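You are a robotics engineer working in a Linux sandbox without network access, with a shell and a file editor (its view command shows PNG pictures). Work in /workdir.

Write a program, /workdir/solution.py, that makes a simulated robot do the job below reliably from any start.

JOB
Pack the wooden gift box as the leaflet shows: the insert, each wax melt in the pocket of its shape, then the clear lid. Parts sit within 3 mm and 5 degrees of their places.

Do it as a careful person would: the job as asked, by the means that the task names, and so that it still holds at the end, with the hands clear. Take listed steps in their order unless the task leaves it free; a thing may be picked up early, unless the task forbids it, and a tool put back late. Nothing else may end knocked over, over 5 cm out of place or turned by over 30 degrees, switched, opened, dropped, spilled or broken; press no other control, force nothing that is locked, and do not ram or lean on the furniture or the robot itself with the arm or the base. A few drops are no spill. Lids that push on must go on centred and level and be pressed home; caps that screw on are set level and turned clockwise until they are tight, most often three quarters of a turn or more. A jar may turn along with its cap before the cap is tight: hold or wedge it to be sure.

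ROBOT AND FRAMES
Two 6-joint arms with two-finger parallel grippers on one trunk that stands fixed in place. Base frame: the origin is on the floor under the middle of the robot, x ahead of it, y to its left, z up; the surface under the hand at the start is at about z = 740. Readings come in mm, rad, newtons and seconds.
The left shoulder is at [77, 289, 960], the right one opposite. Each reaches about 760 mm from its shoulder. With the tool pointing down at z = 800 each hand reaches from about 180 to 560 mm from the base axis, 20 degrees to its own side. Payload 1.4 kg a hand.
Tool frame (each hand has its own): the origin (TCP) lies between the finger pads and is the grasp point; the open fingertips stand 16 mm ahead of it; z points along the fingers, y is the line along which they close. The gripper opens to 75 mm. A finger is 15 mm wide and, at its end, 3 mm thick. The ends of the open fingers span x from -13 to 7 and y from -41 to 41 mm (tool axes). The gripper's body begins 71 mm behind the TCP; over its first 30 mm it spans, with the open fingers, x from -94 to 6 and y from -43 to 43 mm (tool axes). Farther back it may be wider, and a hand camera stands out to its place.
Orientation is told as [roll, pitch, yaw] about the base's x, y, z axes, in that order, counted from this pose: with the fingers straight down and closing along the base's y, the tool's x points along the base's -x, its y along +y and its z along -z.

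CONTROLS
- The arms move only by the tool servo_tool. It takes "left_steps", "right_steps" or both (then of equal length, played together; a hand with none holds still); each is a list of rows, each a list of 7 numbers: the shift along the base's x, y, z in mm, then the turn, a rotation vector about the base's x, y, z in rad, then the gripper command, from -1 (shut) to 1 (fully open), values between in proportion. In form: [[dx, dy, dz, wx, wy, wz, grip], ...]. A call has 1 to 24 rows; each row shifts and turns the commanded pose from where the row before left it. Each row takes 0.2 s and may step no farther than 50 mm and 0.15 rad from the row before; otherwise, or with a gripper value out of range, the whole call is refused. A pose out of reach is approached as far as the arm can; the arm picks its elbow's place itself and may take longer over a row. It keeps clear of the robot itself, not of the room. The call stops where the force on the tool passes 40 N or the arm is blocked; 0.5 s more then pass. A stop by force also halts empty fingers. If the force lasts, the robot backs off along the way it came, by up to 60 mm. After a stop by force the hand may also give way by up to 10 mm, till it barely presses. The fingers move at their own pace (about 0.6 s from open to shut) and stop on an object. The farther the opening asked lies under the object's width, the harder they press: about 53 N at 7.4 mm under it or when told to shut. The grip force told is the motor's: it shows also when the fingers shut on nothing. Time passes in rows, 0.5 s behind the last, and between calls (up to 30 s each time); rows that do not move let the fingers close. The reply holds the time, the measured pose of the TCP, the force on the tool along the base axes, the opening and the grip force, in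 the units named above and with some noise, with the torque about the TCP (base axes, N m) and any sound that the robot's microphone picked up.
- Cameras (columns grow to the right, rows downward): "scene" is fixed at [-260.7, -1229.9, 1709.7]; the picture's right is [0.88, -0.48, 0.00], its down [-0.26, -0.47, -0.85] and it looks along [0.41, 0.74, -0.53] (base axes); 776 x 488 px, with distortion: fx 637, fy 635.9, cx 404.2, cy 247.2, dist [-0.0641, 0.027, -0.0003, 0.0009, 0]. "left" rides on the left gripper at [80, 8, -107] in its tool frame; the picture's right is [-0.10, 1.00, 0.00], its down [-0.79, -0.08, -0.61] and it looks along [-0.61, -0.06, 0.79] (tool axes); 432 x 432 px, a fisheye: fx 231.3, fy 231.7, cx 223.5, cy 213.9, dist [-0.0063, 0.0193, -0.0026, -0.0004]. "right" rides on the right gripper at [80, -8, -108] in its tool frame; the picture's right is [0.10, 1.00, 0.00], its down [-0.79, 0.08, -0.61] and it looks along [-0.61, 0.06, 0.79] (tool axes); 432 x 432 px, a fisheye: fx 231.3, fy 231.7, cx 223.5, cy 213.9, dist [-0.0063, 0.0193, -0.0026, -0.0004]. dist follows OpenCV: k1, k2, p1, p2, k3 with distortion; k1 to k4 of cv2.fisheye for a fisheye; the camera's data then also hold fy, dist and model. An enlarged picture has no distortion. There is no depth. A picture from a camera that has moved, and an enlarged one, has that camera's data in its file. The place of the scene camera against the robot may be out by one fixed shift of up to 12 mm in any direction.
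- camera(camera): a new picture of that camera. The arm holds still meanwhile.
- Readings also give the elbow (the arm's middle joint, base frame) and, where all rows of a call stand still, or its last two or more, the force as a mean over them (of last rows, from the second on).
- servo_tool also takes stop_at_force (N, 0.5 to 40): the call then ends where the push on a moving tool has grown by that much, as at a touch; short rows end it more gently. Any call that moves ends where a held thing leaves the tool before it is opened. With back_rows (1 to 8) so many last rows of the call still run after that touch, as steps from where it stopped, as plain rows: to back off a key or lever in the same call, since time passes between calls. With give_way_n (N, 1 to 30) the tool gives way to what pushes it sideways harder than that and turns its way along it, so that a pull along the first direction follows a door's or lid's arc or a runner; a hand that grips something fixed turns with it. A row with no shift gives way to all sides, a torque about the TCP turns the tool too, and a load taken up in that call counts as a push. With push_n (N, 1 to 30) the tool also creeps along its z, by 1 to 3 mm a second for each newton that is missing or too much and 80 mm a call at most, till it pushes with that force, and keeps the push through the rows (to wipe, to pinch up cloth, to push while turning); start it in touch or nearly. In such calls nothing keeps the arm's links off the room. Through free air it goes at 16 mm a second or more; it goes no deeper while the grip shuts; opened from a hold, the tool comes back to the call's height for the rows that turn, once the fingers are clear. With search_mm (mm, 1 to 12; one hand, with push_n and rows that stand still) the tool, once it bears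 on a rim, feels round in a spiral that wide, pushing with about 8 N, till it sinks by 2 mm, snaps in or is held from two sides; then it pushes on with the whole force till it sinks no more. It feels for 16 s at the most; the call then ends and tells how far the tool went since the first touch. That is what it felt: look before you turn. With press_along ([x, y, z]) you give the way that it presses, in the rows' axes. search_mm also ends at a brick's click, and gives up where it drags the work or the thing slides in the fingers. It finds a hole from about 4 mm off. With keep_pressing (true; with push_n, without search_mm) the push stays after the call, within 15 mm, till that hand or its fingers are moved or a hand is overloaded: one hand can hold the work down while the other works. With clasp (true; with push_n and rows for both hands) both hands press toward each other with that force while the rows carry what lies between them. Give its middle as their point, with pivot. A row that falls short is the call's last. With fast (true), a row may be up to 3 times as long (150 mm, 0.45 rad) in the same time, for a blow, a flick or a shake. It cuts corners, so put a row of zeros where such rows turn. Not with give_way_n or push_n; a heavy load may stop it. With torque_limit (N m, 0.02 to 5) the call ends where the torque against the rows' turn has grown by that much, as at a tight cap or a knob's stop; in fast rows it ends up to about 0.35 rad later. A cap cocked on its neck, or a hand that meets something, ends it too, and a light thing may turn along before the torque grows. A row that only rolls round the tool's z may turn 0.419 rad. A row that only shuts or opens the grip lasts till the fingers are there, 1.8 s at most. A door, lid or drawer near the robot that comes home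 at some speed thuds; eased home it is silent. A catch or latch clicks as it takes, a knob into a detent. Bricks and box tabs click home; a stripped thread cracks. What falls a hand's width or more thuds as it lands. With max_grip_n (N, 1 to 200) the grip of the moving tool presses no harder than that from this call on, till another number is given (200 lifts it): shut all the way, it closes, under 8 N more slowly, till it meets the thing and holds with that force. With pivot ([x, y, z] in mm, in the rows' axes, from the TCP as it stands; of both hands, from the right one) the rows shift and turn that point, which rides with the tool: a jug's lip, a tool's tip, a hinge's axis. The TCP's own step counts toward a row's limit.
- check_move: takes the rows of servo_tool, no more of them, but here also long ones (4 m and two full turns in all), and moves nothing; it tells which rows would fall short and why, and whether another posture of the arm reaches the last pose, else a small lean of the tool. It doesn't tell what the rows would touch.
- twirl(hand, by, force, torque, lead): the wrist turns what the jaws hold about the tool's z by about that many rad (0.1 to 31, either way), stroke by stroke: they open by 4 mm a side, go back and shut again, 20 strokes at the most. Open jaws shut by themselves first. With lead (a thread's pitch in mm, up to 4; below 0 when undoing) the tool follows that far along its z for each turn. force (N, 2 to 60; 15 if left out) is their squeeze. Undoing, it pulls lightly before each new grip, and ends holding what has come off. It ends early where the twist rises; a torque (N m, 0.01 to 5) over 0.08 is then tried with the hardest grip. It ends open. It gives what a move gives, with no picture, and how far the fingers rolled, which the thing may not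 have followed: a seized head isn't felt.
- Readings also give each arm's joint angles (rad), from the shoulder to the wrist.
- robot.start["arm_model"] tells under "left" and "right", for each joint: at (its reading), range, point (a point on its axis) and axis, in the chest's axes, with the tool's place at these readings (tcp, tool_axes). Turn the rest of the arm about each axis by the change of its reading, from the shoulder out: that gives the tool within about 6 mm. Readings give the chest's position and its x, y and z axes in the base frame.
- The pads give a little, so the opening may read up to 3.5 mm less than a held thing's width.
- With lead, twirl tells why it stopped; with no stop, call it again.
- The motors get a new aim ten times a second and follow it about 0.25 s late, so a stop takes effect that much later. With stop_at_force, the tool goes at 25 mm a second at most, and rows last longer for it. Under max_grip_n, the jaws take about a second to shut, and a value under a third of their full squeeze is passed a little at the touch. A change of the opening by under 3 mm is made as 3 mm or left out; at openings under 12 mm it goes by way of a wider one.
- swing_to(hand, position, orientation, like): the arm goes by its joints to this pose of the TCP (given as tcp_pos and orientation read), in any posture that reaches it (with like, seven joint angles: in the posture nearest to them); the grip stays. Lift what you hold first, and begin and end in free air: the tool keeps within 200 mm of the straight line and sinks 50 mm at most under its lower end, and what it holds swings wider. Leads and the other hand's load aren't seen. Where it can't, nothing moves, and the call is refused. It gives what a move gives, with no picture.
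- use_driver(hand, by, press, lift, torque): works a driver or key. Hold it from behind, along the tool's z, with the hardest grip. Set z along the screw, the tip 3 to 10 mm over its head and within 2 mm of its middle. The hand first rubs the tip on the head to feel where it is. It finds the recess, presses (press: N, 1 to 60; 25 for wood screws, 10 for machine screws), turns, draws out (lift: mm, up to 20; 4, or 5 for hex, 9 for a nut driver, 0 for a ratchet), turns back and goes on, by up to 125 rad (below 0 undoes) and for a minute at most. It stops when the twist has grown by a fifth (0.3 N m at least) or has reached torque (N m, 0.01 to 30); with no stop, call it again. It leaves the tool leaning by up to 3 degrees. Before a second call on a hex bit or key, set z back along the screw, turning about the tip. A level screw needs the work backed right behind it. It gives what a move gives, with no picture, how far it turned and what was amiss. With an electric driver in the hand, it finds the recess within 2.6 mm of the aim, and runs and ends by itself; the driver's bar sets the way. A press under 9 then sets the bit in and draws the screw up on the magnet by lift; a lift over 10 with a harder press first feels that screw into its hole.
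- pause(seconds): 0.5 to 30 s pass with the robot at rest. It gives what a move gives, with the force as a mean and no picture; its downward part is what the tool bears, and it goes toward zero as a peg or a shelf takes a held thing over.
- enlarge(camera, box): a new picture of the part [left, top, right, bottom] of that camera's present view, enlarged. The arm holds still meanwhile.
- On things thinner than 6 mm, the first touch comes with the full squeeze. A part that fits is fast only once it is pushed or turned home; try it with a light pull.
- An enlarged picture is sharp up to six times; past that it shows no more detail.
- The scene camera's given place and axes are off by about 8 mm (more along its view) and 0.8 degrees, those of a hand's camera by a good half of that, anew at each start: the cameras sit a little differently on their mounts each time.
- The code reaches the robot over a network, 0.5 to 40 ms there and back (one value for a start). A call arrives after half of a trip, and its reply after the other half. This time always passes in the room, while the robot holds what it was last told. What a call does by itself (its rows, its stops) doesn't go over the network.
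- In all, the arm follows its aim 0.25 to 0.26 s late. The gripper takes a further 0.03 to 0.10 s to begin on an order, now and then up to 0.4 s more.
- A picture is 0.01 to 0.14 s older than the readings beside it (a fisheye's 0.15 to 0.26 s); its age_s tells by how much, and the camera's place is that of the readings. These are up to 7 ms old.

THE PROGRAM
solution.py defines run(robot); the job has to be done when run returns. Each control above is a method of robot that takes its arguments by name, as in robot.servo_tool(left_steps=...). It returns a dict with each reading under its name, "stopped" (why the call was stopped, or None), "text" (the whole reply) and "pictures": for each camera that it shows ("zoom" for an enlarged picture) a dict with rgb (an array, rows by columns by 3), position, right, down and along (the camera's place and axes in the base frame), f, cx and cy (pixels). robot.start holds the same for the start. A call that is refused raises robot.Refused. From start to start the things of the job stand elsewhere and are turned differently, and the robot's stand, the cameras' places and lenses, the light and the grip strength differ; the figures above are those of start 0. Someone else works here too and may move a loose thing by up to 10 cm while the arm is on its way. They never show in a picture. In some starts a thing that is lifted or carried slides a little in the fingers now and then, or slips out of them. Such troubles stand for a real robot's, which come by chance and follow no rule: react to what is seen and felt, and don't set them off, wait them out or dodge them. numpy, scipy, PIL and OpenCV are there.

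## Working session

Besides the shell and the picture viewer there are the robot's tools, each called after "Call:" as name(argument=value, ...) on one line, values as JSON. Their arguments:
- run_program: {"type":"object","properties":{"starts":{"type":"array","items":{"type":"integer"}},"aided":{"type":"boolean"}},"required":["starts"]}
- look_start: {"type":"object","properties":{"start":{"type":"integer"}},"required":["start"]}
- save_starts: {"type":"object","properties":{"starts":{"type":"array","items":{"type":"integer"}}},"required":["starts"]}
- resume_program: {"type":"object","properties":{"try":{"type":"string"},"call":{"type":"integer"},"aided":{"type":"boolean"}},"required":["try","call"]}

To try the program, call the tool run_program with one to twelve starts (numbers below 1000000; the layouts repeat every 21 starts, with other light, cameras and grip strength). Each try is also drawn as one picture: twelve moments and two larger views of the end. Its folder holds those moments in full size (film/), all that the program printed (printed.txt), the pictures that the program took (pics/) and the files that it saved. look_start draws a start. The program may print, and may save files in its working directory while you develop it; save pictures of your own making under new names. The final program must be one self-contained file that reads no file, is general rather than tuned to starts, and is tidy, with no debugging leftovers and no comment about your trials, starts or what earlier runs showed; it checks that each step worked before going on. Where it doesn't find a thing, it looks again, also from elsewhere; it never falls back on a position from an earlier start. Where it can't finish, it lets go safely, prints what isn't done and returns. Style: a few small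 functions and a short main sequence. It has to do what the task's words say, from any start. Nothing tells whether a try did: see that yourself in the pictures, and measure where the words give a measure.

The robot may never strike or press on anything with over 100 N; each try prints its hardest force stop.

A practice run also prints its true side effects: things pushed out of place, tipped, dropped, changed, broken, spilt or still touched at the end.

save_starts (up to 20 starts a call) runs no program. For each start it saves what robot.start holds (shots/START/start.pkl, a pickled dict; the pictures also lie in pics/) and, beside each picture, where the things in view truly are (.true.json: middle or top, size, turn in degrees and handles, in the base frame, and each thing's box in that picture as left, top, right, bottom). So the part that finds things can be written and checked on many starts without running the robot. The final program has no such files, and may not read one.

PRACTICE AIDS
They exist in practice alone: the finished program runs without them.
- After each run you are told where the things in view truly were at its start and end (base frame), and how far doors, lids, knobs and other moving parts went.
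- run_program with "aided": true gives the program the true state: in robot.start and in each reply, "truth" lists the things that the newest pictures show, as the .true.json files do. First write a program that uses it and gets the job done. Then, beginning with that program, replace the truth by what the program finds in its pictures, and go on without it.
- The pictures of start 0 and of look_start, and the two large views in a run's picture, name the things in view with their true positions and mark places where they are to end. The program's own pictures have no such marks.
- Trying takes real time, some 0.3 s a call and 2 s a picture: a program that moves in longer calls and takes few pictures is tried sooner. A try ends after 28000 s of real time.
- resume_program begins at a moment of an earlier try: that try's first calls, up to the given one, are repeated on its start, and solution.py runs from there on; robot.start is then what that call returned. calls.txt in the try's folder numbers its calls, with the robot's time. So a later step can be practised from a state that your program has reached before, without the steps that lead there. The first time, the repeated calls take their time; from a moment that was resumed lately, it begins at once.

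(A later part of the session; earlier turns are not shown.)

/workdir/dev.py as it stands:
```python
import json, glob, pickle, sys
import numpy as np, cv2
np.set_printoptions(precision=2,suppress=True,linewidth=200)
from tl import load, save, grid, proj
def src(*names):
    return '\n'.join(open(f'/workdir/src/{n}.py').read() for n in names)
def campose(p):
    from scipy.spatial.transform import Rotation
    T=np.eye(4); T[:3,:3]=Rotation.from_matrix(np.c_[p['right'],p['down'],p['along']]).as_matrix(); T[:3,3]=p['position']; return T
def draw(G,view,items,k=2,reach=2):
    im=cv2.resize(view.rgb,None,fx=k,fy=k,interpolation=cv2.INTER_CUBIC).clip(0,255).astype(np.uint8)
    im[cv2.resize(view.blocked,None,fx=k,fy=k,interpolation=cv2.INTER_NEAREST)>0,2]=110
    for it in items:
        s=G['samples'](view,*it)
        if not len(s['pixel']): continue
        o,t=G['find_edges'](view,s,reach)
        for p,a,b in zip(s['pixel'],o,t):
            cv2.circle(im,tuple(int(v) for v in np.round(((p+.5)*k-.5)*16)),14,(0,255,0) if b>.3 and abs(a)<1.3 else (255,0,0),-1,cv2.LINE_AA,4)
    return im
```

Call:
run_program(starts=[3], aided=true)

```text
start 3: the program ran to its end; ended at 1051 s after 790 calls; force stops 0; side effects: none; picture: runs/013_start3/film.png
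truly, at the start (base frame, mm): cream box insert middle [521.0, -258.0, 754.0], turned -1.0 degrees; pink heart wax melt middle [287.0, -280.0, 751.0], turned 157.0 degrees; orange hexagon wax melt middle [392.0, -7.0, 751.0], turned -56.0 degrees; yellow star wax melt middle [328.0, -54.0, 751.0], turned -91.0 degrees; blue drop wax melt middle [392.0, 98.0, 751.0], turned -126.0 degrees; green square wax melt middle [385.0, -233.0, 751.0], turned 76.0 degrees; purple triangle wax melt middle [364.0, -132.0, 751.0], turned -96.0 degrees; clear ribboned lid middle [508.0, 224.0, 767.0], turned 1.0 degrees; wooden gift box middle [518.0, -25.0, 749.0], turned -90.0 degrees; mould funnel middle [373.0, 365.0, 754.0], turned -80.0 degrees; pink mould half middle [478.0, 370.0, 786.0], turned -70.0 degrees; yellow mould band middle [343.0, 465.0, 746.0], turned -99.0 degrees; leaflet middle [733.0, -23.0, 873.0], turned -90.0 degrees
truly, at the end (base frame, mm): cream box insert middle [525.0, -27.0, 760.0], turned -89.0 degrees; pink heart wax melt middle [554.0, 37.0, 761.0], turned -89.0 degrees; orange hexagon wax melt middle [556.0, -26.0, 761.0], turned -89.0 degrees; yellow star wax melt middle [560.0, -88.0, 761.0], turned -88.0 degrees; blue drop wax melt middle [392.0, 98.0, 751.0], turned -126.0 degrees; green square wax melt middle [492.0, -28.0, 761.0], turned 91.0 degrees; purple triangle wax melt middle [497.0, -89.0, 761.0], turned -90.0 degrees; clear ribboned lid middle [508.0, 224.0, 767.0], turned 1.0 degrees; wooden gift box middle [524.0, -26.0, 749.0], turned -89.0 degrees; mould funnel middle [373.0, 365.0, 754.0], turned -80.0 degrees; pink mould half middle [478.0, 370.0, 786.0], turned -70.0 degrees; leaflet middle [733.0, -23.0, 873.0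], turned -90.0 degrees; yellow mould band middle [343.0, 465.0, 746.0], turned -99.0 degrees; steel mould foot middle [458.0, 515.0, 757.0], turned -90.0 degrees
the heart doesn't go in
the triangle doesn't go in
the drop isn't where it was
the drop isn't where it was
the drop isn't where it was
the drop isn't where it was
the drop isn't where it was
the drop isn't where it was
the drop isn't where it was
the drop isn't where it was
the drop isn't where it was
the drop isn't where it was
the drop isn't where it was
the drop isn't where it was
not done: drop
```

```bash
cd /workdir && wc runs/013_start3/log.txt && head -150 runs/013_start3/log.txt | cut -c1-170
```

```text
  569  7881 43411 runs/013_start3/log.txt
fingers left 0.88 [-3.3  1.   4.7]
fingers right 0.99 [-3.7  4.6  6.6]
PACK #2 t0 insert
  #7 box ok 0.59/0.65 f470 [521.3 -34.2 740. ] yaw 91.7 tilt 0.8 true [518.0, -25.0] z740.0 yaw -90.0 tilt 0
  #8 insert FAIL 0.14/0.13 f797 [844. 104. 740.] yaw 100.0 tilt 0.0 true [521.0, -258.0] z740.0 yaw -1.0 tilt 0
  #9 lid FAIL 0.48/0.46 f414 [508. 232. 740.] yaw 5.0 tilt 0.0 true [508.0, 224.0] z740.0 yaw 1.0 tilt 0
  #10 lid FAIL 0.22/0.23 f568 [588. 232. 740.] yaw 0.0 tilt 0.0 true [508.0, 224.0] z740.0 yaw 1.0 tilt 0
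  #11 lid FAIL 0.23/0.22 f378 [428. 228. 740.] yaw 5.0 tilt 0.0 true [508.0, 224.0] z740.0 yaw 1.0 tilt 0
  #12 star FAIL 0.21/0.24 f1094 [ 852. -372.  740.] yaw 0.0 tilt 0.0 true [328.0, -54.0] z740.0 yaw -91.0 tilt 0
  #13 hexagon FAIL 0.31/0.43 f1147 [ 856. -320.  740.] yaw 0.0 tilt 0.0 true [392.0, -7.0] z740.0 yaw -56.0 tilt 0
  #14 hexagon FAIL 0.07/0.20 f1218 [ 588. -144.  740.] yaw 0.0 tilt 0.0 true [392.0, -7.0] z740.0 yaw -56.0 tilt 0
  #15 hexagon FAIL 0.22/0.29 f1188 [460.  56. 740.] yaw 0.0 tilt 0.0 true [392.0, -7.0] z740.0 yaw -56.0 tilt 0
  #16 heart FAIL 0.13/0.35 f1611 [556. 232. 740.] yaw 0.0 tilt 0.0 true [287.0, -280.0] z740.0 yaw 157.0 tilt 0
  #17 heart FAIL 0.17/0.24 f1429 [496. 232. 740.] yaw 0.0 tilt 0.0 true [287.0, -280.0] z740.0 yaw 157.0 tilt 0
  #18 heart FAIL 0.15/0.16 f839 [504. 424. 740.] yaw 0.0 tilt 0.0 true [287.0, -280.0] z740.0 yaw 157.0 tilt 0
  #19 triangle FAIL 0.13/0.23 f1127 [ 736. -288.  740.] yaw 0.0 tilt 0.0 true [364.0, -132.0] z740.0 yaw -96.0 tilt 0
  #20 square FAIL 0.21/0.25 f1144 [ 740. -240.  740.] yaw 0.0 tilt 0.0 true [385.0, -233.0] z740.0 yaw 76.0 tilt 0
  #21 drop FAIL 0.15/0.46 f955 [380.  92. 740.] yaw 0.0 tilt 0.0 true [392.0, 98.0] z740.0 yaw -126.0 tilt 0
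SURVEY #21 lost ['insert', 'lid', 'star', 'hexagon', 'heart', 'triangle', 'square', 'drop']
  #24 insert FAIL 0.24/0.39 f814 [728. 100. 740.] yaw 90.0 tilt 0.0 true [521.0, -258.0] z740.0 yaw -1.0 tilt 0
  #25 lid FAIL 0.21/0.25 f666 [532. 232. 740.] yaw 5.0 tilt 0.0 true [508.0, 224.0] z740.0 yaw 1.0 tilt 0
  #26 lid FAIL 0.11/0.14 f507 [452. 228. 740.] yaw 5.0 tilt 0.0 true [508.0, 224.0] z740.0 yaw 1.0 tilt 0
  #27 lid FAIL 0.07/0.11 f743 [612. 232. 740.] yaw 0.0 tilt 0.0 true [508.0, 224.0] z740.0 yaw 1.0 tilt 0
  #28 star FAIL 0.17/0.39 f1025 [328. -72. 740.] yaw 0.0 tilt 0.0 true [328.0, -54.0] z740.0 yaw -91.0 tilt 0
  #29 hexagon FAIL 0.32/0.31 f1278 [400. -24. 740.] yaw 0.0 tilt 0.0 true [392.0, -7.0] z740.0 yaw -56.0 tilt 0
  #30 hexagon FAIL 0.16/0.28 f1588 [596.  56. 740.] yaw 0.0 tilt 0.0 true [392.0, -7.0] z740.0 yaw -56.0 tilt 0
  #31 hexagon FAIL 0.14/0.09 f1278 [ 560. -144.  740.] yaw 0.0 tilt 0.0 true [392.0, -7.0] z740.0 yaw -56.0 tilt 0
  #32 heart FAIL 0.12/0.36 f1611 [588. 236. 740.] yaw 0.0 tilt 0.0 true [287.0, -280.0] z740.0 yaw 157.0 tilt 0
  #33 heart FAIL 0.19/0.26 f1611 [524. 232. 740.] yaw 0.0 tilt 0.0 true [287.0, -280.0] z740.0 yaw 157.0 tilt 0
  #34 heart FAIL 0.14/0.25 f1272 [464. 376. 740.] yaw 0.0 tilt 0.0 true [287.0, -280.0] z740.0 yaw 157.0 tilt 0
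  #35 drop FAIL 0.05/0.31 f1534 [392.  92. 740.] yaw 0.0 tilt 0.0 true [392.0, 98.0] z740.0 yaw -126.0 tilt 0
SURVEY #35 lost ['insert', 'lid', 'star', 'hexagon', 'heart', 'triangle', 'square', 'drop']
  #40 insert ok 0.93/0.93 f431 [ 529.5 -258.4  740.2] yaw 0.0 tilt 0.1 true [521.0, -258.0] z740.0 yaw -1.0 tilt 0
  #41 star FAIL 0.06/0.18 f1611 [ 784. -188.  740.] yaw 0.0 tilt 0.0 true [328.0, -54.0] z740.0 yaw -91.0 tilt 0
  #42 hexagon FAIL 0.10/0.17 f1611 [ 788. -136.  740.] yaw 0.0 tilt 0.0 true [392.0, -7.0] z740.0 yaw -56.0 tilt 0
  #43 hexagon ok 0.09/0.72 f672 [393.6  -9.5 740.2] yaw 5.9 tilt 0.0 true [392.0, -7.0] z740.0 yaw -56.0 tilt 0
  #44 heart FAIL 0.14/0.20 f1611 [784. -88. 740.] yaw 0.0 tilt 0.0 true [287.0, -280.0] z740.0 yaw 157.0 tilt 0
  #45 heart FAIL 0.16/0.25 f998 [744. 212. 740.] yaw 0.0 tilt 0.0 true [287.0, -280.0] z740.0 yaw 157.0 tilt 0
  #46 triangle ok 0.06/0.98 f926 [ 365.  -135.9  740.2] yaw 25.3 tilt 0.3 true [364.0, -132.0] z740.0 yaw -96.0 tilt 0
  #47 square ok 1.00/1.00 f911 [ 392.1 -236.2  740.9] yaw -12.9 tilt 0.2 true [385.0, -233.0] z740.0 yaw 76.0 tilt 0
  #48 drop FAIL 0.19/0.32 f1611 [696. -96. 740.] yaw 0.0 tilt 0.0 true [392.0, 98.0] z740.0 yaw -126.0 tilt 0
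SURVEY #48 lost ['lid', 'star', 'heart', 'drop']
  #51 star ok 0.18/0.74 f1253 [328.6 -53.9 740.7] yaw 54.8 tilt 0.2 true [328.0, -54.0] z740.0 yaw -91.0 tilt 0
  #52 heart ok 0.16/0.82 f1031 [ 295.1 -283.   740.3] yaw 158.4 tilt 0.2 true [287.0, -280.0] z740.0 yaw 157.0 tilt 0
  #53 drop ok 0.24/0.79 f906 [390.1 103.6 739.2] yaw -125.0 tilt 0.2 true [392.0, 98.0] z740.0 yaw -126.0 tilt 0
SURVEY #53 lost ['lid']
  #59 lid FAIL 0.44/0.44 f204 [520. 236. 740.] yaw 0.0 tilt 0.0 true [508.0, 224.0] z740.0 yaw 1.0 tilt 0
  #60 lid FAIL 0.20/0.20 f314 [600. 240. 740.] yaw 0.0 tilt 0.0 true [508.0, 224.0] z740.0 yaw 1.0 tilt 0
SURVEY #60 lost ['lid']
  #63 lid FAIL 0.45/0.56 f289 [508. 220. 740.] yaw 0.0 tilt 0.0 true [508.0, 224.0] z740.0 yaw 1.0 tilt 0
  #64 lid FAIL 0.23/0.21 f445 [588. 224. 740.] yaw 5.0 tilt 0.0 true [508.0, 224.0] z740.0 yaw 1.0 tilt 0
  #65 lid FAIL 0.12/0.18 f198 [428. 216. 740.] yaw 0.0 tilt 0.0 true [508.0, 224.0] z740.0 yaw 1.0 tilt 0
SURVEY #65 lost ['lid']
  #68 lid FAIL 0.27/0.27 f606 [532. 224. 740.] yaw 5.0 tilt 0.0 true [508.0, 224.0] z740.0 yaw 1.0 tilt 0
  #69 lid FAIL 0.12/0.21 f513 [452. 220. 740.] yaw 0.0 tilt 0.0 true [508.0, 224.0] z740.0 yaw 1.0 tilt 0
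  #70 lid FAIL 0.06/0.16 f691 [612. 224. 740.] yaw 5.0 tilt 0.0 true [508.0, 224.0] z740.0 yaw 1.0 tilt 0
SURVEY #70 lost ['lid']
  #73 lid ok 0.52/0.63 f464 [495.8 236.3 740. ] yaw -176.9 tilt 0.3 true [508.0, 224.0] z740.0 yaw 1.0 tilt 0
SURVEY #73 lost []
 plan right width 31 lean 15 head 90>2 
PICK #76 t72 right insert  
  #80 insert ok 0.96/0.96 f225 [ 528.2 -258.1  740.2] yaw -0.1 tilt 0.1 true [521.0, -258.0] z740.0 yaw -1.0 tilt 0
  settle x3 [ 1.  -0.7 -0.2] 0.3deg F [-6.6  0.   2.3]
  #84 insert ok 0.96/0.95 f267 [ 528.6 -257.6  740. ] yaw -0.2 tilt 0.1 true [521.0, -258.0] z740.0 yaw -1.0 tilt 0
  settle x5 [ 1.7 -0.5  1. ] 0.3deg F [ 6.2 -1.4  2.3]
  #90 insert ok 0.94/0.94 f264 [ 528.3 -257.9  740.3] yaw 0.1 tilt 0.1 true [521.0, -258.0] z740.0 yaw -1.0 tilt 0
  shut gap 30.1 54.3
  #94 insert ok 0.95/0.95 f264 [ 523.  -257.7  756.3] yaw 0.1 tilt 1.5 true [516.0, -258.0] z754.0 yaw -2.0 tilt 2
 plan right width 30 lean 15 head 90>1 
PUT_IN #94 t95 right insert 
  #100 insert ok 0.89/0.90 f269 [515.5 -37.7 776.3] yaw -88.1 tilt 1.5 true [509.0, -38.0] z772.0 yaw -90.0 tilt 1
  #100 box ok 0.51/0.59 f269 [526.2 -23.  740. ] yaw -88.2 tilt 0.3 true [518.0, -25.0] z740.0 yaw -90.0 tilt 0
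  misfit 18.4 27.8 33.5 [ 14.4 -10.9  30.6] [-0.2 -1.6  0.1]
  settle x5 [ 0.  -0.  -2.2] 0.1deg F [ 3.8  3.4 -2.1]
  #107 insert ok 0.92/0.92 f269 [527.3 -22.4 761.5] yaw -88.4 tilt 0.2 true [520.0, -23.0] z758.0 yaw -90.0 tilt 0
  #107 box ok 0.77/0.77 f269 [528.  -23.6 739.7] yaw -87.7 tilt 1.2 true [517.0, -26.0] z740.0 yaw -90.0 tilt 0
  misfit 2.2 14.5 19.7 [-0.9  0.7 17.1] [ 1.2 -0.8 -0.5]
  settle x5 [ 0.3  1.3 -1.4] 0.3deg F [3.5 4.  1.5]
  #113 insert ok 0.93/0.92 f269 [528.8 -22.5 760.9] yaw -87.8 tilt 1.1 true [520.0, -23.0] z754.0 yaw -89.0 tilt 1
  #113 box ok 0.87/0.88 f269 [529.1 -25.4 740.7] yaw -87.8 tilt 0.2 true [519.0, -27.0] z740.0 yaw -89.0 tilt 0
  misfit 3.3 10.6 15.4 [-3.  -0.4 13. ] [-0.5  1.1 -0.2]
  settle x5 [-0.6 -1.3  0.2] 0.4deg F [-1.1 -1.1 -0.1]
  #119 insert ok 0.92/0.92 f269 [529.  -26.2 763.4] yaw -87.6 tilt 0.5 true [520.0, -28.0] z759.0 yaw -89.0 tilt 1
  #119 box ok 0.80/0.80 f269 [532.  -22.8 739.7] yaw -87.7 tilt 0.7 true [519.0, -27.0] z740.0 yaw -89.0 tilt 0
  misfit 3.5 17.1 21.0 [ 2.9 -1.9 19.1] [ 0.8 -0.7  0. ]
  settle x5 [1.  1.1 1. ] 0.3deg F [3.3 3.1 1.4]
  #125 insert ok 0.92/0.92 f269 [533.8 -21.5 762.5] yaw -87.7 tilt 0.5 true [524.0, -23.0] z757.0 yaw -89.0 tilt 1
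  #125 box ok 0.77/0.79 f269 [534.4 -22.6 739.8] yaw -87.3 tilt 0.5 true [521.0, -27.0] z740.0 yaw -89.0 tilt 0
  misfit 2.1 16.9 18.8 [-1.5  0.3 17.8] [ 0.4  0.3 -0.3]
  settle x5 [3.5 2.  1.2] 0.9deg F [ 9.   6.3 -0.5]
  #131 insert ok 0.91/0.91 f269 [538.5 -20.5 764. ] yaw -87.3 tilt 0.8 true [528.0, -22.0] z758.0 yaw -89.0 tilt 0
  #131 box ok 0.83/0.83 f269 [534.8 -23.2 740.5] yaw -87.3 tilt 0.1 true [523.0, -26.0] z740.0 yaw -89.0 tilt 0
  misfit 4.2 15.3 17.6 [-2.2  3.5 16.5] [ 0.7  0.3 -0. ]
  settle x5 [ 0.1 -0.1 -0.9] 0.1deg F [ 5.   3.7 -2.7]
  #137 insert ok 0.92/0.92 f269 [535.4 -23.1 762.8] yaw -87.4 tilt 0.0 true [524.0, -24.0] z756.0 yaw -89.0 tilt 1
  #137 box ok 0.79/0.79 f269 [539.2 -21.7 739.8] yaw -87.3 tilt 0.8 true [523.0, -26.0] z740.0 yaw -89.0 tilt 0
  misfit 2.7 17.2 20.0 [ 0.7 -2.4 18.6] [ 1.2 -0.1 -0.1]
  settle x5 [-3.3 -1.9 -4.5] 1.0deg F [ 7.   5.3 -2.3]
  #143 insert ok 0.69/0.70 f269 [536.5 -24.5 757.1] yaw -88.3 tilt 2.0 true [523.0, -26.0] z747.0 yaw -89.0 tilt 3
  #143 box ok 0.86/0.89 f269 [534.3 -24.4 741.8] yaw -87.4 tilt 0.4 true [523.0, -25.0] z740.0 yaw -89.0 tilt 0
  misfit 2.8 0.6 9.4 [ 1.4 -0.1  5. ] [-3.  -0.7 -0.9]
LET_GO #143 t157 right insert
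  #146 insert FAIL 0.49/0.50 f274 [534.2 -25.8 752.8] yaw -88.3 tilt 2.6 true [523.0, -26.0] z746.0 yaw -89.0 tilt 0
  #147 insert ok 0.52/0.95 f257 [533.5 -25.  747.4] yaw -87.8 tilt 0.4 true [523.0, -26.0] z746.0 yaw -89.0 tilt 0
  #147 box ok 0.94/0.94 f274 [533.4 -24.7 740.3] yaw -87.4 tilt 0.4 true [523.0, -25.0] z740.0 yaw -89.0 tilt 0
  misfit 1.2 1.0 1.2 [0.4 0.1 1.1] [ 0.   0.  -0.4]
PACK #147 t162 star
 plan right width 37 lean 21 head 19>20 
PICK #147 t162 right star  
  #150 star ok 0.16/0.85 f549 [336.8 -52.4 740. ] yaw 55.0 tilt 0.2 true [328.0, -54.0] z740.0 yaw -91.0 tilt 0
  settle x3 [-0.1 -0.7 -1.5] 0.4deg F [-1.8 -0.5  2.7]
  #154 star ok 0.83/0.82 f989 [335.3 -52.5 739.7] yaw 55.1 tilt 0.3 true [328.0, -54.0] z740.0 yaw -91.0 tilt 0
  settle x2 [-0.4 -0.8  0.2] 0.2deg F [-0.5 -2.9  0.9]
  #157 star ok 0.70/0.72 f982 [336.2 -51.6 739.2] yaw 55.5 tilt 0.0 true [328.0, -54.0] z740.0 yaw -91.0 tilt 0
  settle x4 [0.2 0.5 0.1] 0.1deg F [-2.2 -0.4 -1.2]
  #163 star ok 0.79/0.77 f976 [335.9 -53.2 739.2] yaw 54.7 tilt 0.5 true [328.0, -54.0] z740.0 yaw -91.0 tilt 0
  settle x4 [0.8 0.1 0.5] 0.3deg F [ 1.9  1.8 -0.1]
  #168 star ok 0.82/0.80 f975 [336.  -51.9 739.4] yaw 55.1 tilt 0.3 true [328.0, -54.0] z740.0 yaw -91.0 tilt 0
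  shut gap 35.0 20.7
  #172 star ok 0.56/0.56 f978 [336.7 -53.2 760.5] yaw 54.3 tilt 1.1 true [327.0, -56.0] z763.0 yaw -92.0 tilt 0
 plan right width 35 lean 21 head 18>20 
PUT_IN #172 t191 right star 
  #177 star ok 0.70/0.72 f347 [569.6 -85.5 784.8] yaw 55.6 tilt 0.2 true [559.0, -84.0] z788.0 yaw -90.0 tilt 1
  #177 insert ok 0.97/0.86 f347 [532.7 -27.6 745.1] yaw -88.5 tilt 0.7 true [523.0, -26.0] z746.0 yaw -89.0 tilt 0
  misfit 5.2 36.2 36.9 [ 5.  -0.5 36.5] [ 1.1 -0.1 -0.5]
  settle x5 [-1.4 -1.6 -1.2] 0.3deg F [-8.  -3.8  0.4]
  #183 star ok 0.88/0.86 f353 [563.7 -90.7 761.6] yaw 54.9 tilt 1.9 true [555.0, -90.0] z762.0 yaw -89.0 tilt 0
  #183 insert ok 0.67/0.68 f353 [531.1 -24.6 745. ] yaw -89.1 tilt 1.1 true [523.0, -26.0] z746.0 yaw -89.0 tilt 0
  misfit 4.8 12.1 12.4 [-4.6 -1.  12.2] [-0.4  0.  -0.4]
  settle x4 [ 0.4  0.5 -0.1] 0.2deg F [-0.3 -0.2 -0.5]
  #188 star ok 0.88/0.89 f346 [563.7 -85.8 761.9] yaw 55.1 tilt 1.0 true [555.0, -85.0] z761.0 yaw -89.0 tilt 1
  #188 insert ok 0.78/0.70 f346 [531.9 -25.6 745.7] yaw -89.2 tilt 0.5 true [523.0, -26.0] z746.0 yaw -89.0 tilt 0
  misfit 2.4 11.6 11.9 [ 0.2  2.3 11.8] [-0.3 -0.1  0.2]
  settle x5 [-0.1  0.6 -0. ] 0.2deg F [5.5 1.4 0.7]
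  #195 star ok 0.89/0.89 f345 [563.6 -86.8 761.8] yaw 54.5 tilt 0.2 true [557.0, -86.0] z761.0 yaw -89.0 tilt 1
  #195 insert ok 0.76/0.76 f345 [530.7 -25.4 745.7] yaw -89.0 tilt 0.3 true [523.0, -26.0] z746.0 yaw -89.0 tilt 0
  misfit 0.7 12.0 12.3 [-0.3  0.4 12.2] [ 0.   0.4 -0.5]
  settle x2 [-0.7 -0.1 -0.2] 0.3deg F [7.2 4.  3.2]
  #199 star ok 0.84/0.84 f346 [563.4 -86.8 751.1] yaw 55.7 tilt 0.3 true [558.0, -86.0] z750.0 yaw -88.0 tilt 1
  #199 insert ok 0.67/0.68 f346 [531.2 -24.1 745.5] yaw -89.4 tilt 0.7 true [523.0, -25.0] z746.0 yaw -89.0 tilt 0
  misfit 2.0 0.8 1.6 [-1.6  0.6  1.1] [1.2 0.2 1. ]
LET_GO #199 t221 right star
  #203 star ok 0.76/0.76 f370 [562.2 -86.7 751.7] yaw 55.5 tilt 0.3 true [558.0, -86.0] z750.0 yaw -88.0 tilt 0
  #203 insert ok 0.77/0.77 f370 [529.5 -25.6 746.9] yaw -89.1 tilt 0.4 true [523.0, -25.0] z746.0 yaw -89.0 tilt 0
  misfit 0.7 0.6 1.1 [0.2 0.5 0.8] [-0.5 -0.5  0.7]
PACK #203 t226 hexagon
 plan right width 34 lean 27 head 66>31 
PICK #203 t226 right hexagon  
  #206 hexagon ok 0.83/0.83 f558 [398.6  -4.6 739.8] yaw 4.5 tilt 0.4 true [392.0, -7.0] z740.0 yaw -56.0 tilt 0
  settle x2 [-0.3 -1.1  0.5] 0.1deg F [ 3.2  1.3 -2.9]
```

View /workdir/runs/013_start3/film.png

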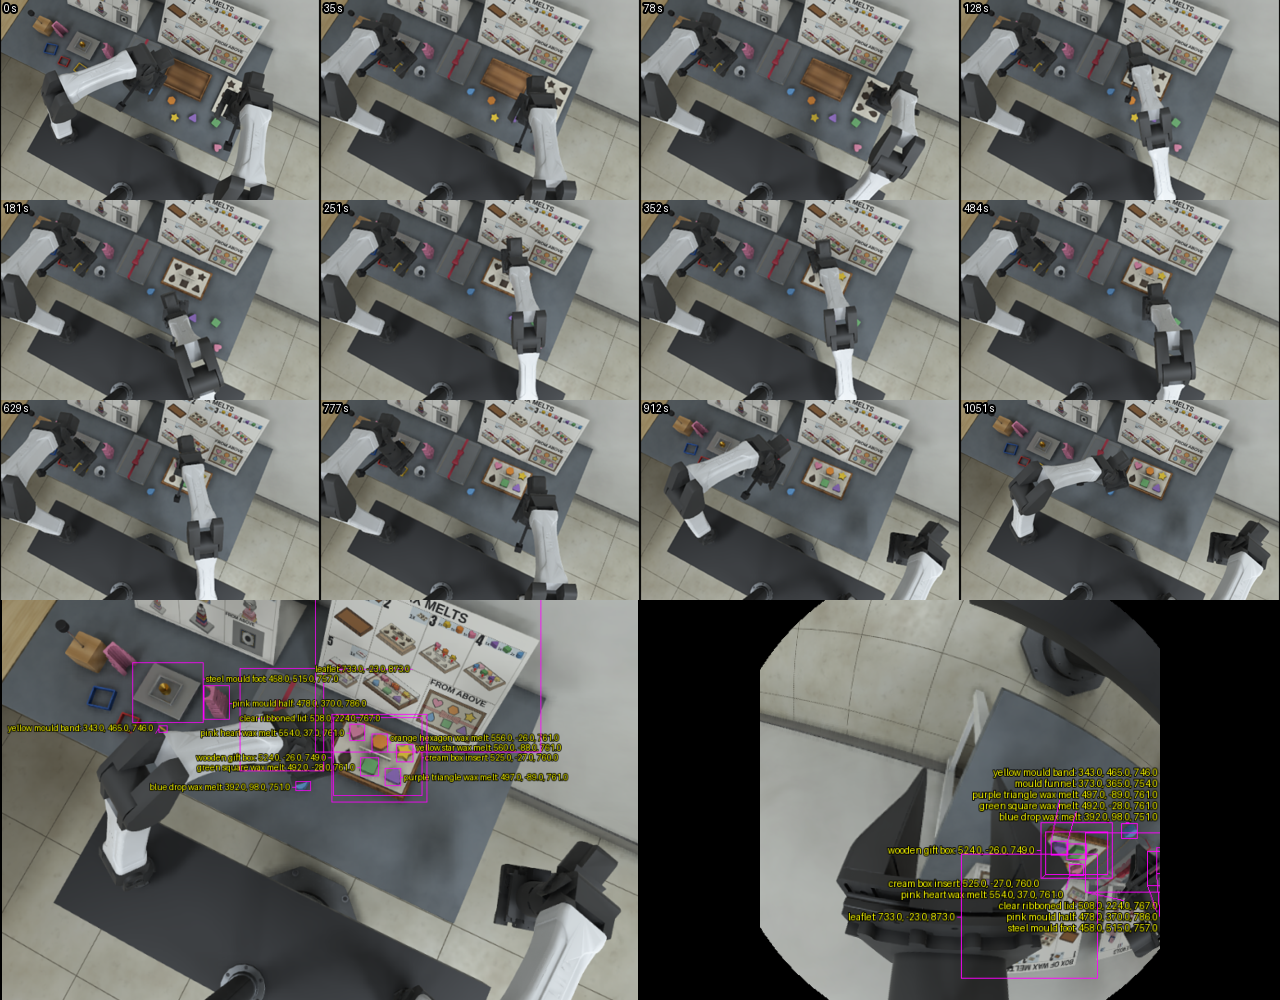

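```bash
cd /workdir && tail -40 runs/013_start3/log.txt | cut -c1-170; python3 show.py 013 7 9 21 35 28 29 63 73
```

```text
SURVEY #733 lost ['drop']
  #736 drop FAIL 0.14/0.36 f1540 [392.  92. 740.] yaw 0.0 tilt 0.0 true [392.0, 98.0] z740.0 yaw -126.0 tilt 0
SURVEY #736 lost ['drop']
SURVEY #740 lost ['drop']
  #743 drop ok 0.21/0.74 f910 [394.9  96.6 739.8] yaw -126.7 tilt 0.1 true [392.0, 98.0] z740.0 yaw -126.0 tilt 0
SURVEY #743 lost []
 plan left width 28 lean 15 head -50>-12 
PICK #745 t969 left drop  
  #748 drop FAIL 0.04/0.32 f596 [394.9  96.6 739.8] yaw -126.7 tilt 0.1 true [392.0, 98.0] z740.0 yaw -126.0 tilt 0
  #749 drop FAIL 0.08/0.44 f328 [394.9  96.6 739.8] yaw -126.7 tilt 0.1 true [392.0, 98.0] z740.0 yaw -126.0 tilt 0
PRINT #749 the drop isn't where it was
RECOVER #749 t975 drop
  #753 drop FAIL 0.09/0.45 f823 [380.  92. 740.] yaw 0.0 tilt 0.0 true [392.0, 98.0] z740.0 yaw -126.0 tilt 0
SURVEY #753 lost ['drop']
  #756 drop FAIL 0.12/0.36 f1569 [392.  92. 740.] yaw 0.0 tilt 0.0 true [392.0, 98.0] z740.0 yaw -126.0 tilt 0
SURVEY #756 lost ['drop']
SURVEY #760 lost ['drop']
  #763 drop ok 0.25/0.64 f897 [394.3  97.6 738.5] yaw -127.5 tilt 0.1 true [392.0, 98.0] z740.0 yaw -126.0 tilt 0
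SURVEY #763 lost []
 plan left width 28 lean 15 head -50>-12 
PICK #765 t1006 left drop  
  #768 drop FAIL 0.02/0.35 f602 [394.3  97.6 738.5] yaw -127.5 tilt 0.1 true [392.0, 98.0] z740.0 yaw -126.0 tilt 0
  #769 drop FAIL 0.06/0.40 f335 [394.3  97.6 738.5] yaw -127.5 tilt 0.1 true [392.0, 98.0] z740.0 yaw -126.0 tilt 0
PRINT #769 the drop isn't where it was
RECOVER #769 t1012 drop
  #773 drop FAIL 0.22/0.47 f823 [380.  92. 740.] yaw 0.0 tilt 0.0 true [392.0, 98.0] z740.0 yaw -126.0 tilt 0
SURVEY #773 lost ['drop']
  #776 drop FAIL 0.14/0.41 f1537 [392.  92. 740.] yaw 0.0 tilt 0.0 true [392.0, 98.0] z740.0 yaw -126.0 tilt 0
SURVEY #776 lost ['drop']
SURVEY #780 lost ['drop']
  #783 drop ok 0.23/0.72 f906 [395.8  96.9 739.8] yaw -126.7 tilt 0.0 true [392.0, 98.0] z740.0 yaw -126.0 tilt 0
SURVEY #783 lost []
 plan left width 28 lean 15 head -50>-12 
PICK #785 t1043 left drop  
  #788 drop FAIL 0.03/0.34 f608 [395.8  96.9 739.8] yaw -126.7 tilt 0.0 true [392.0, 98.0] z740.0 yaw -126.0 tilt 0
  #789 drop FAIL 0.05/0.40 f331 [395.8  96.9 739.8] yaw -126.7 tilt 0.0 true [392.0, 98.0] z740.0 yaw -126.0 tilt 0
PRINT #789 the drop isn't where it was
RECOVER #789 t1048 drop
PRINT #790 not done: drop
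END calls 790 sim 1051 cpu 58
```

View /workdir/v/f.png

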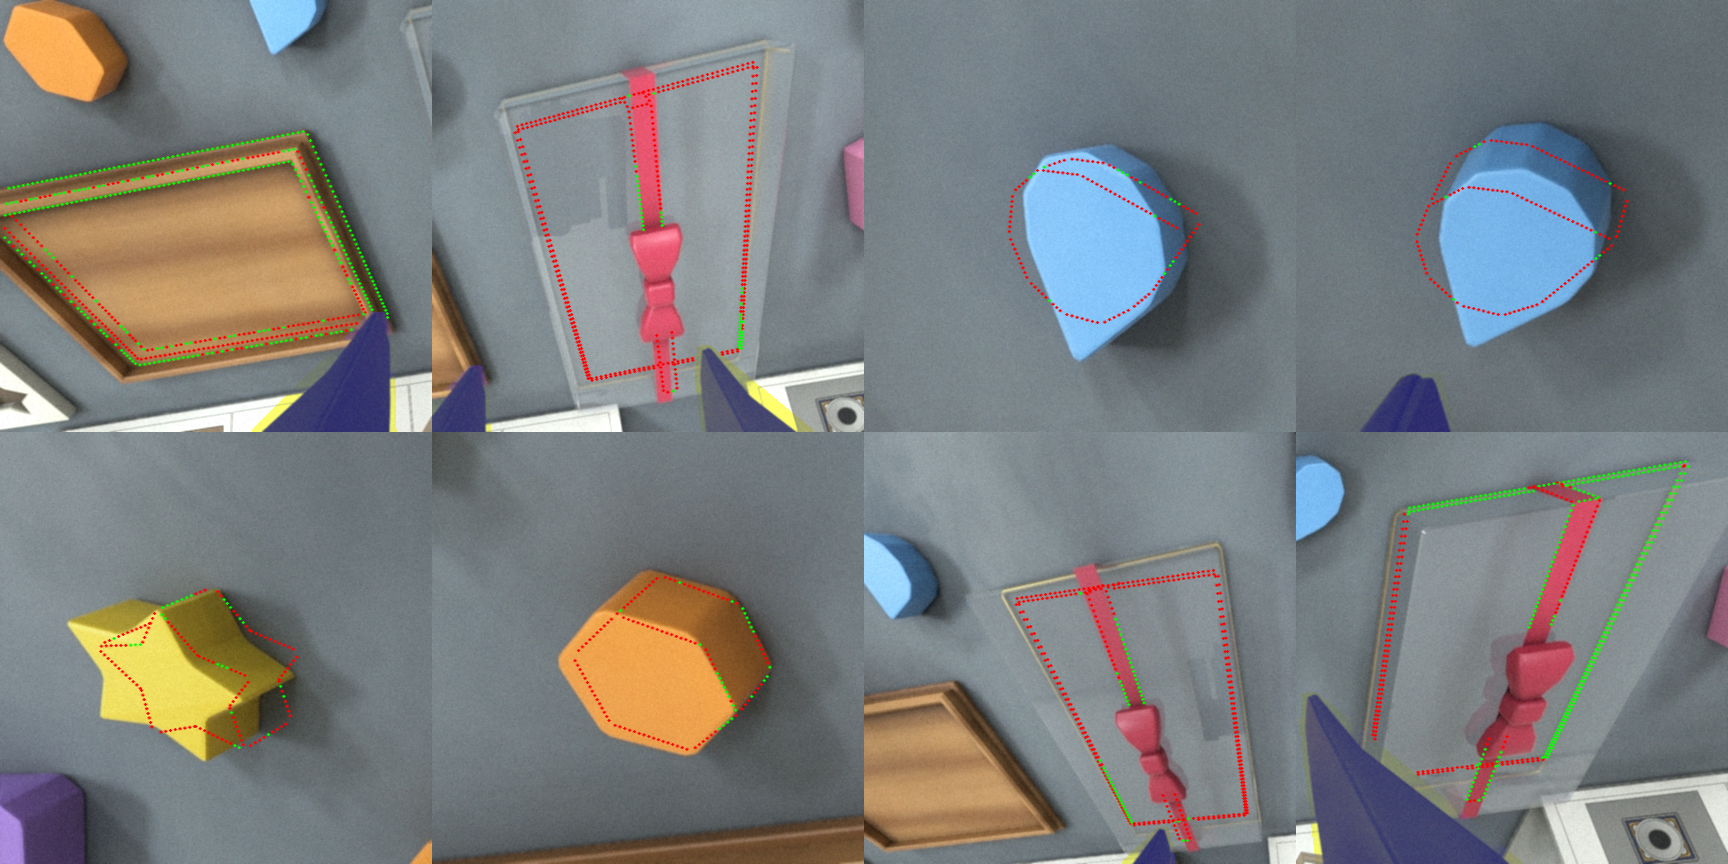

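```bash
cd /workdir && python3 show.py 013 big 100 113 143 183
```

```text
(no output)
```

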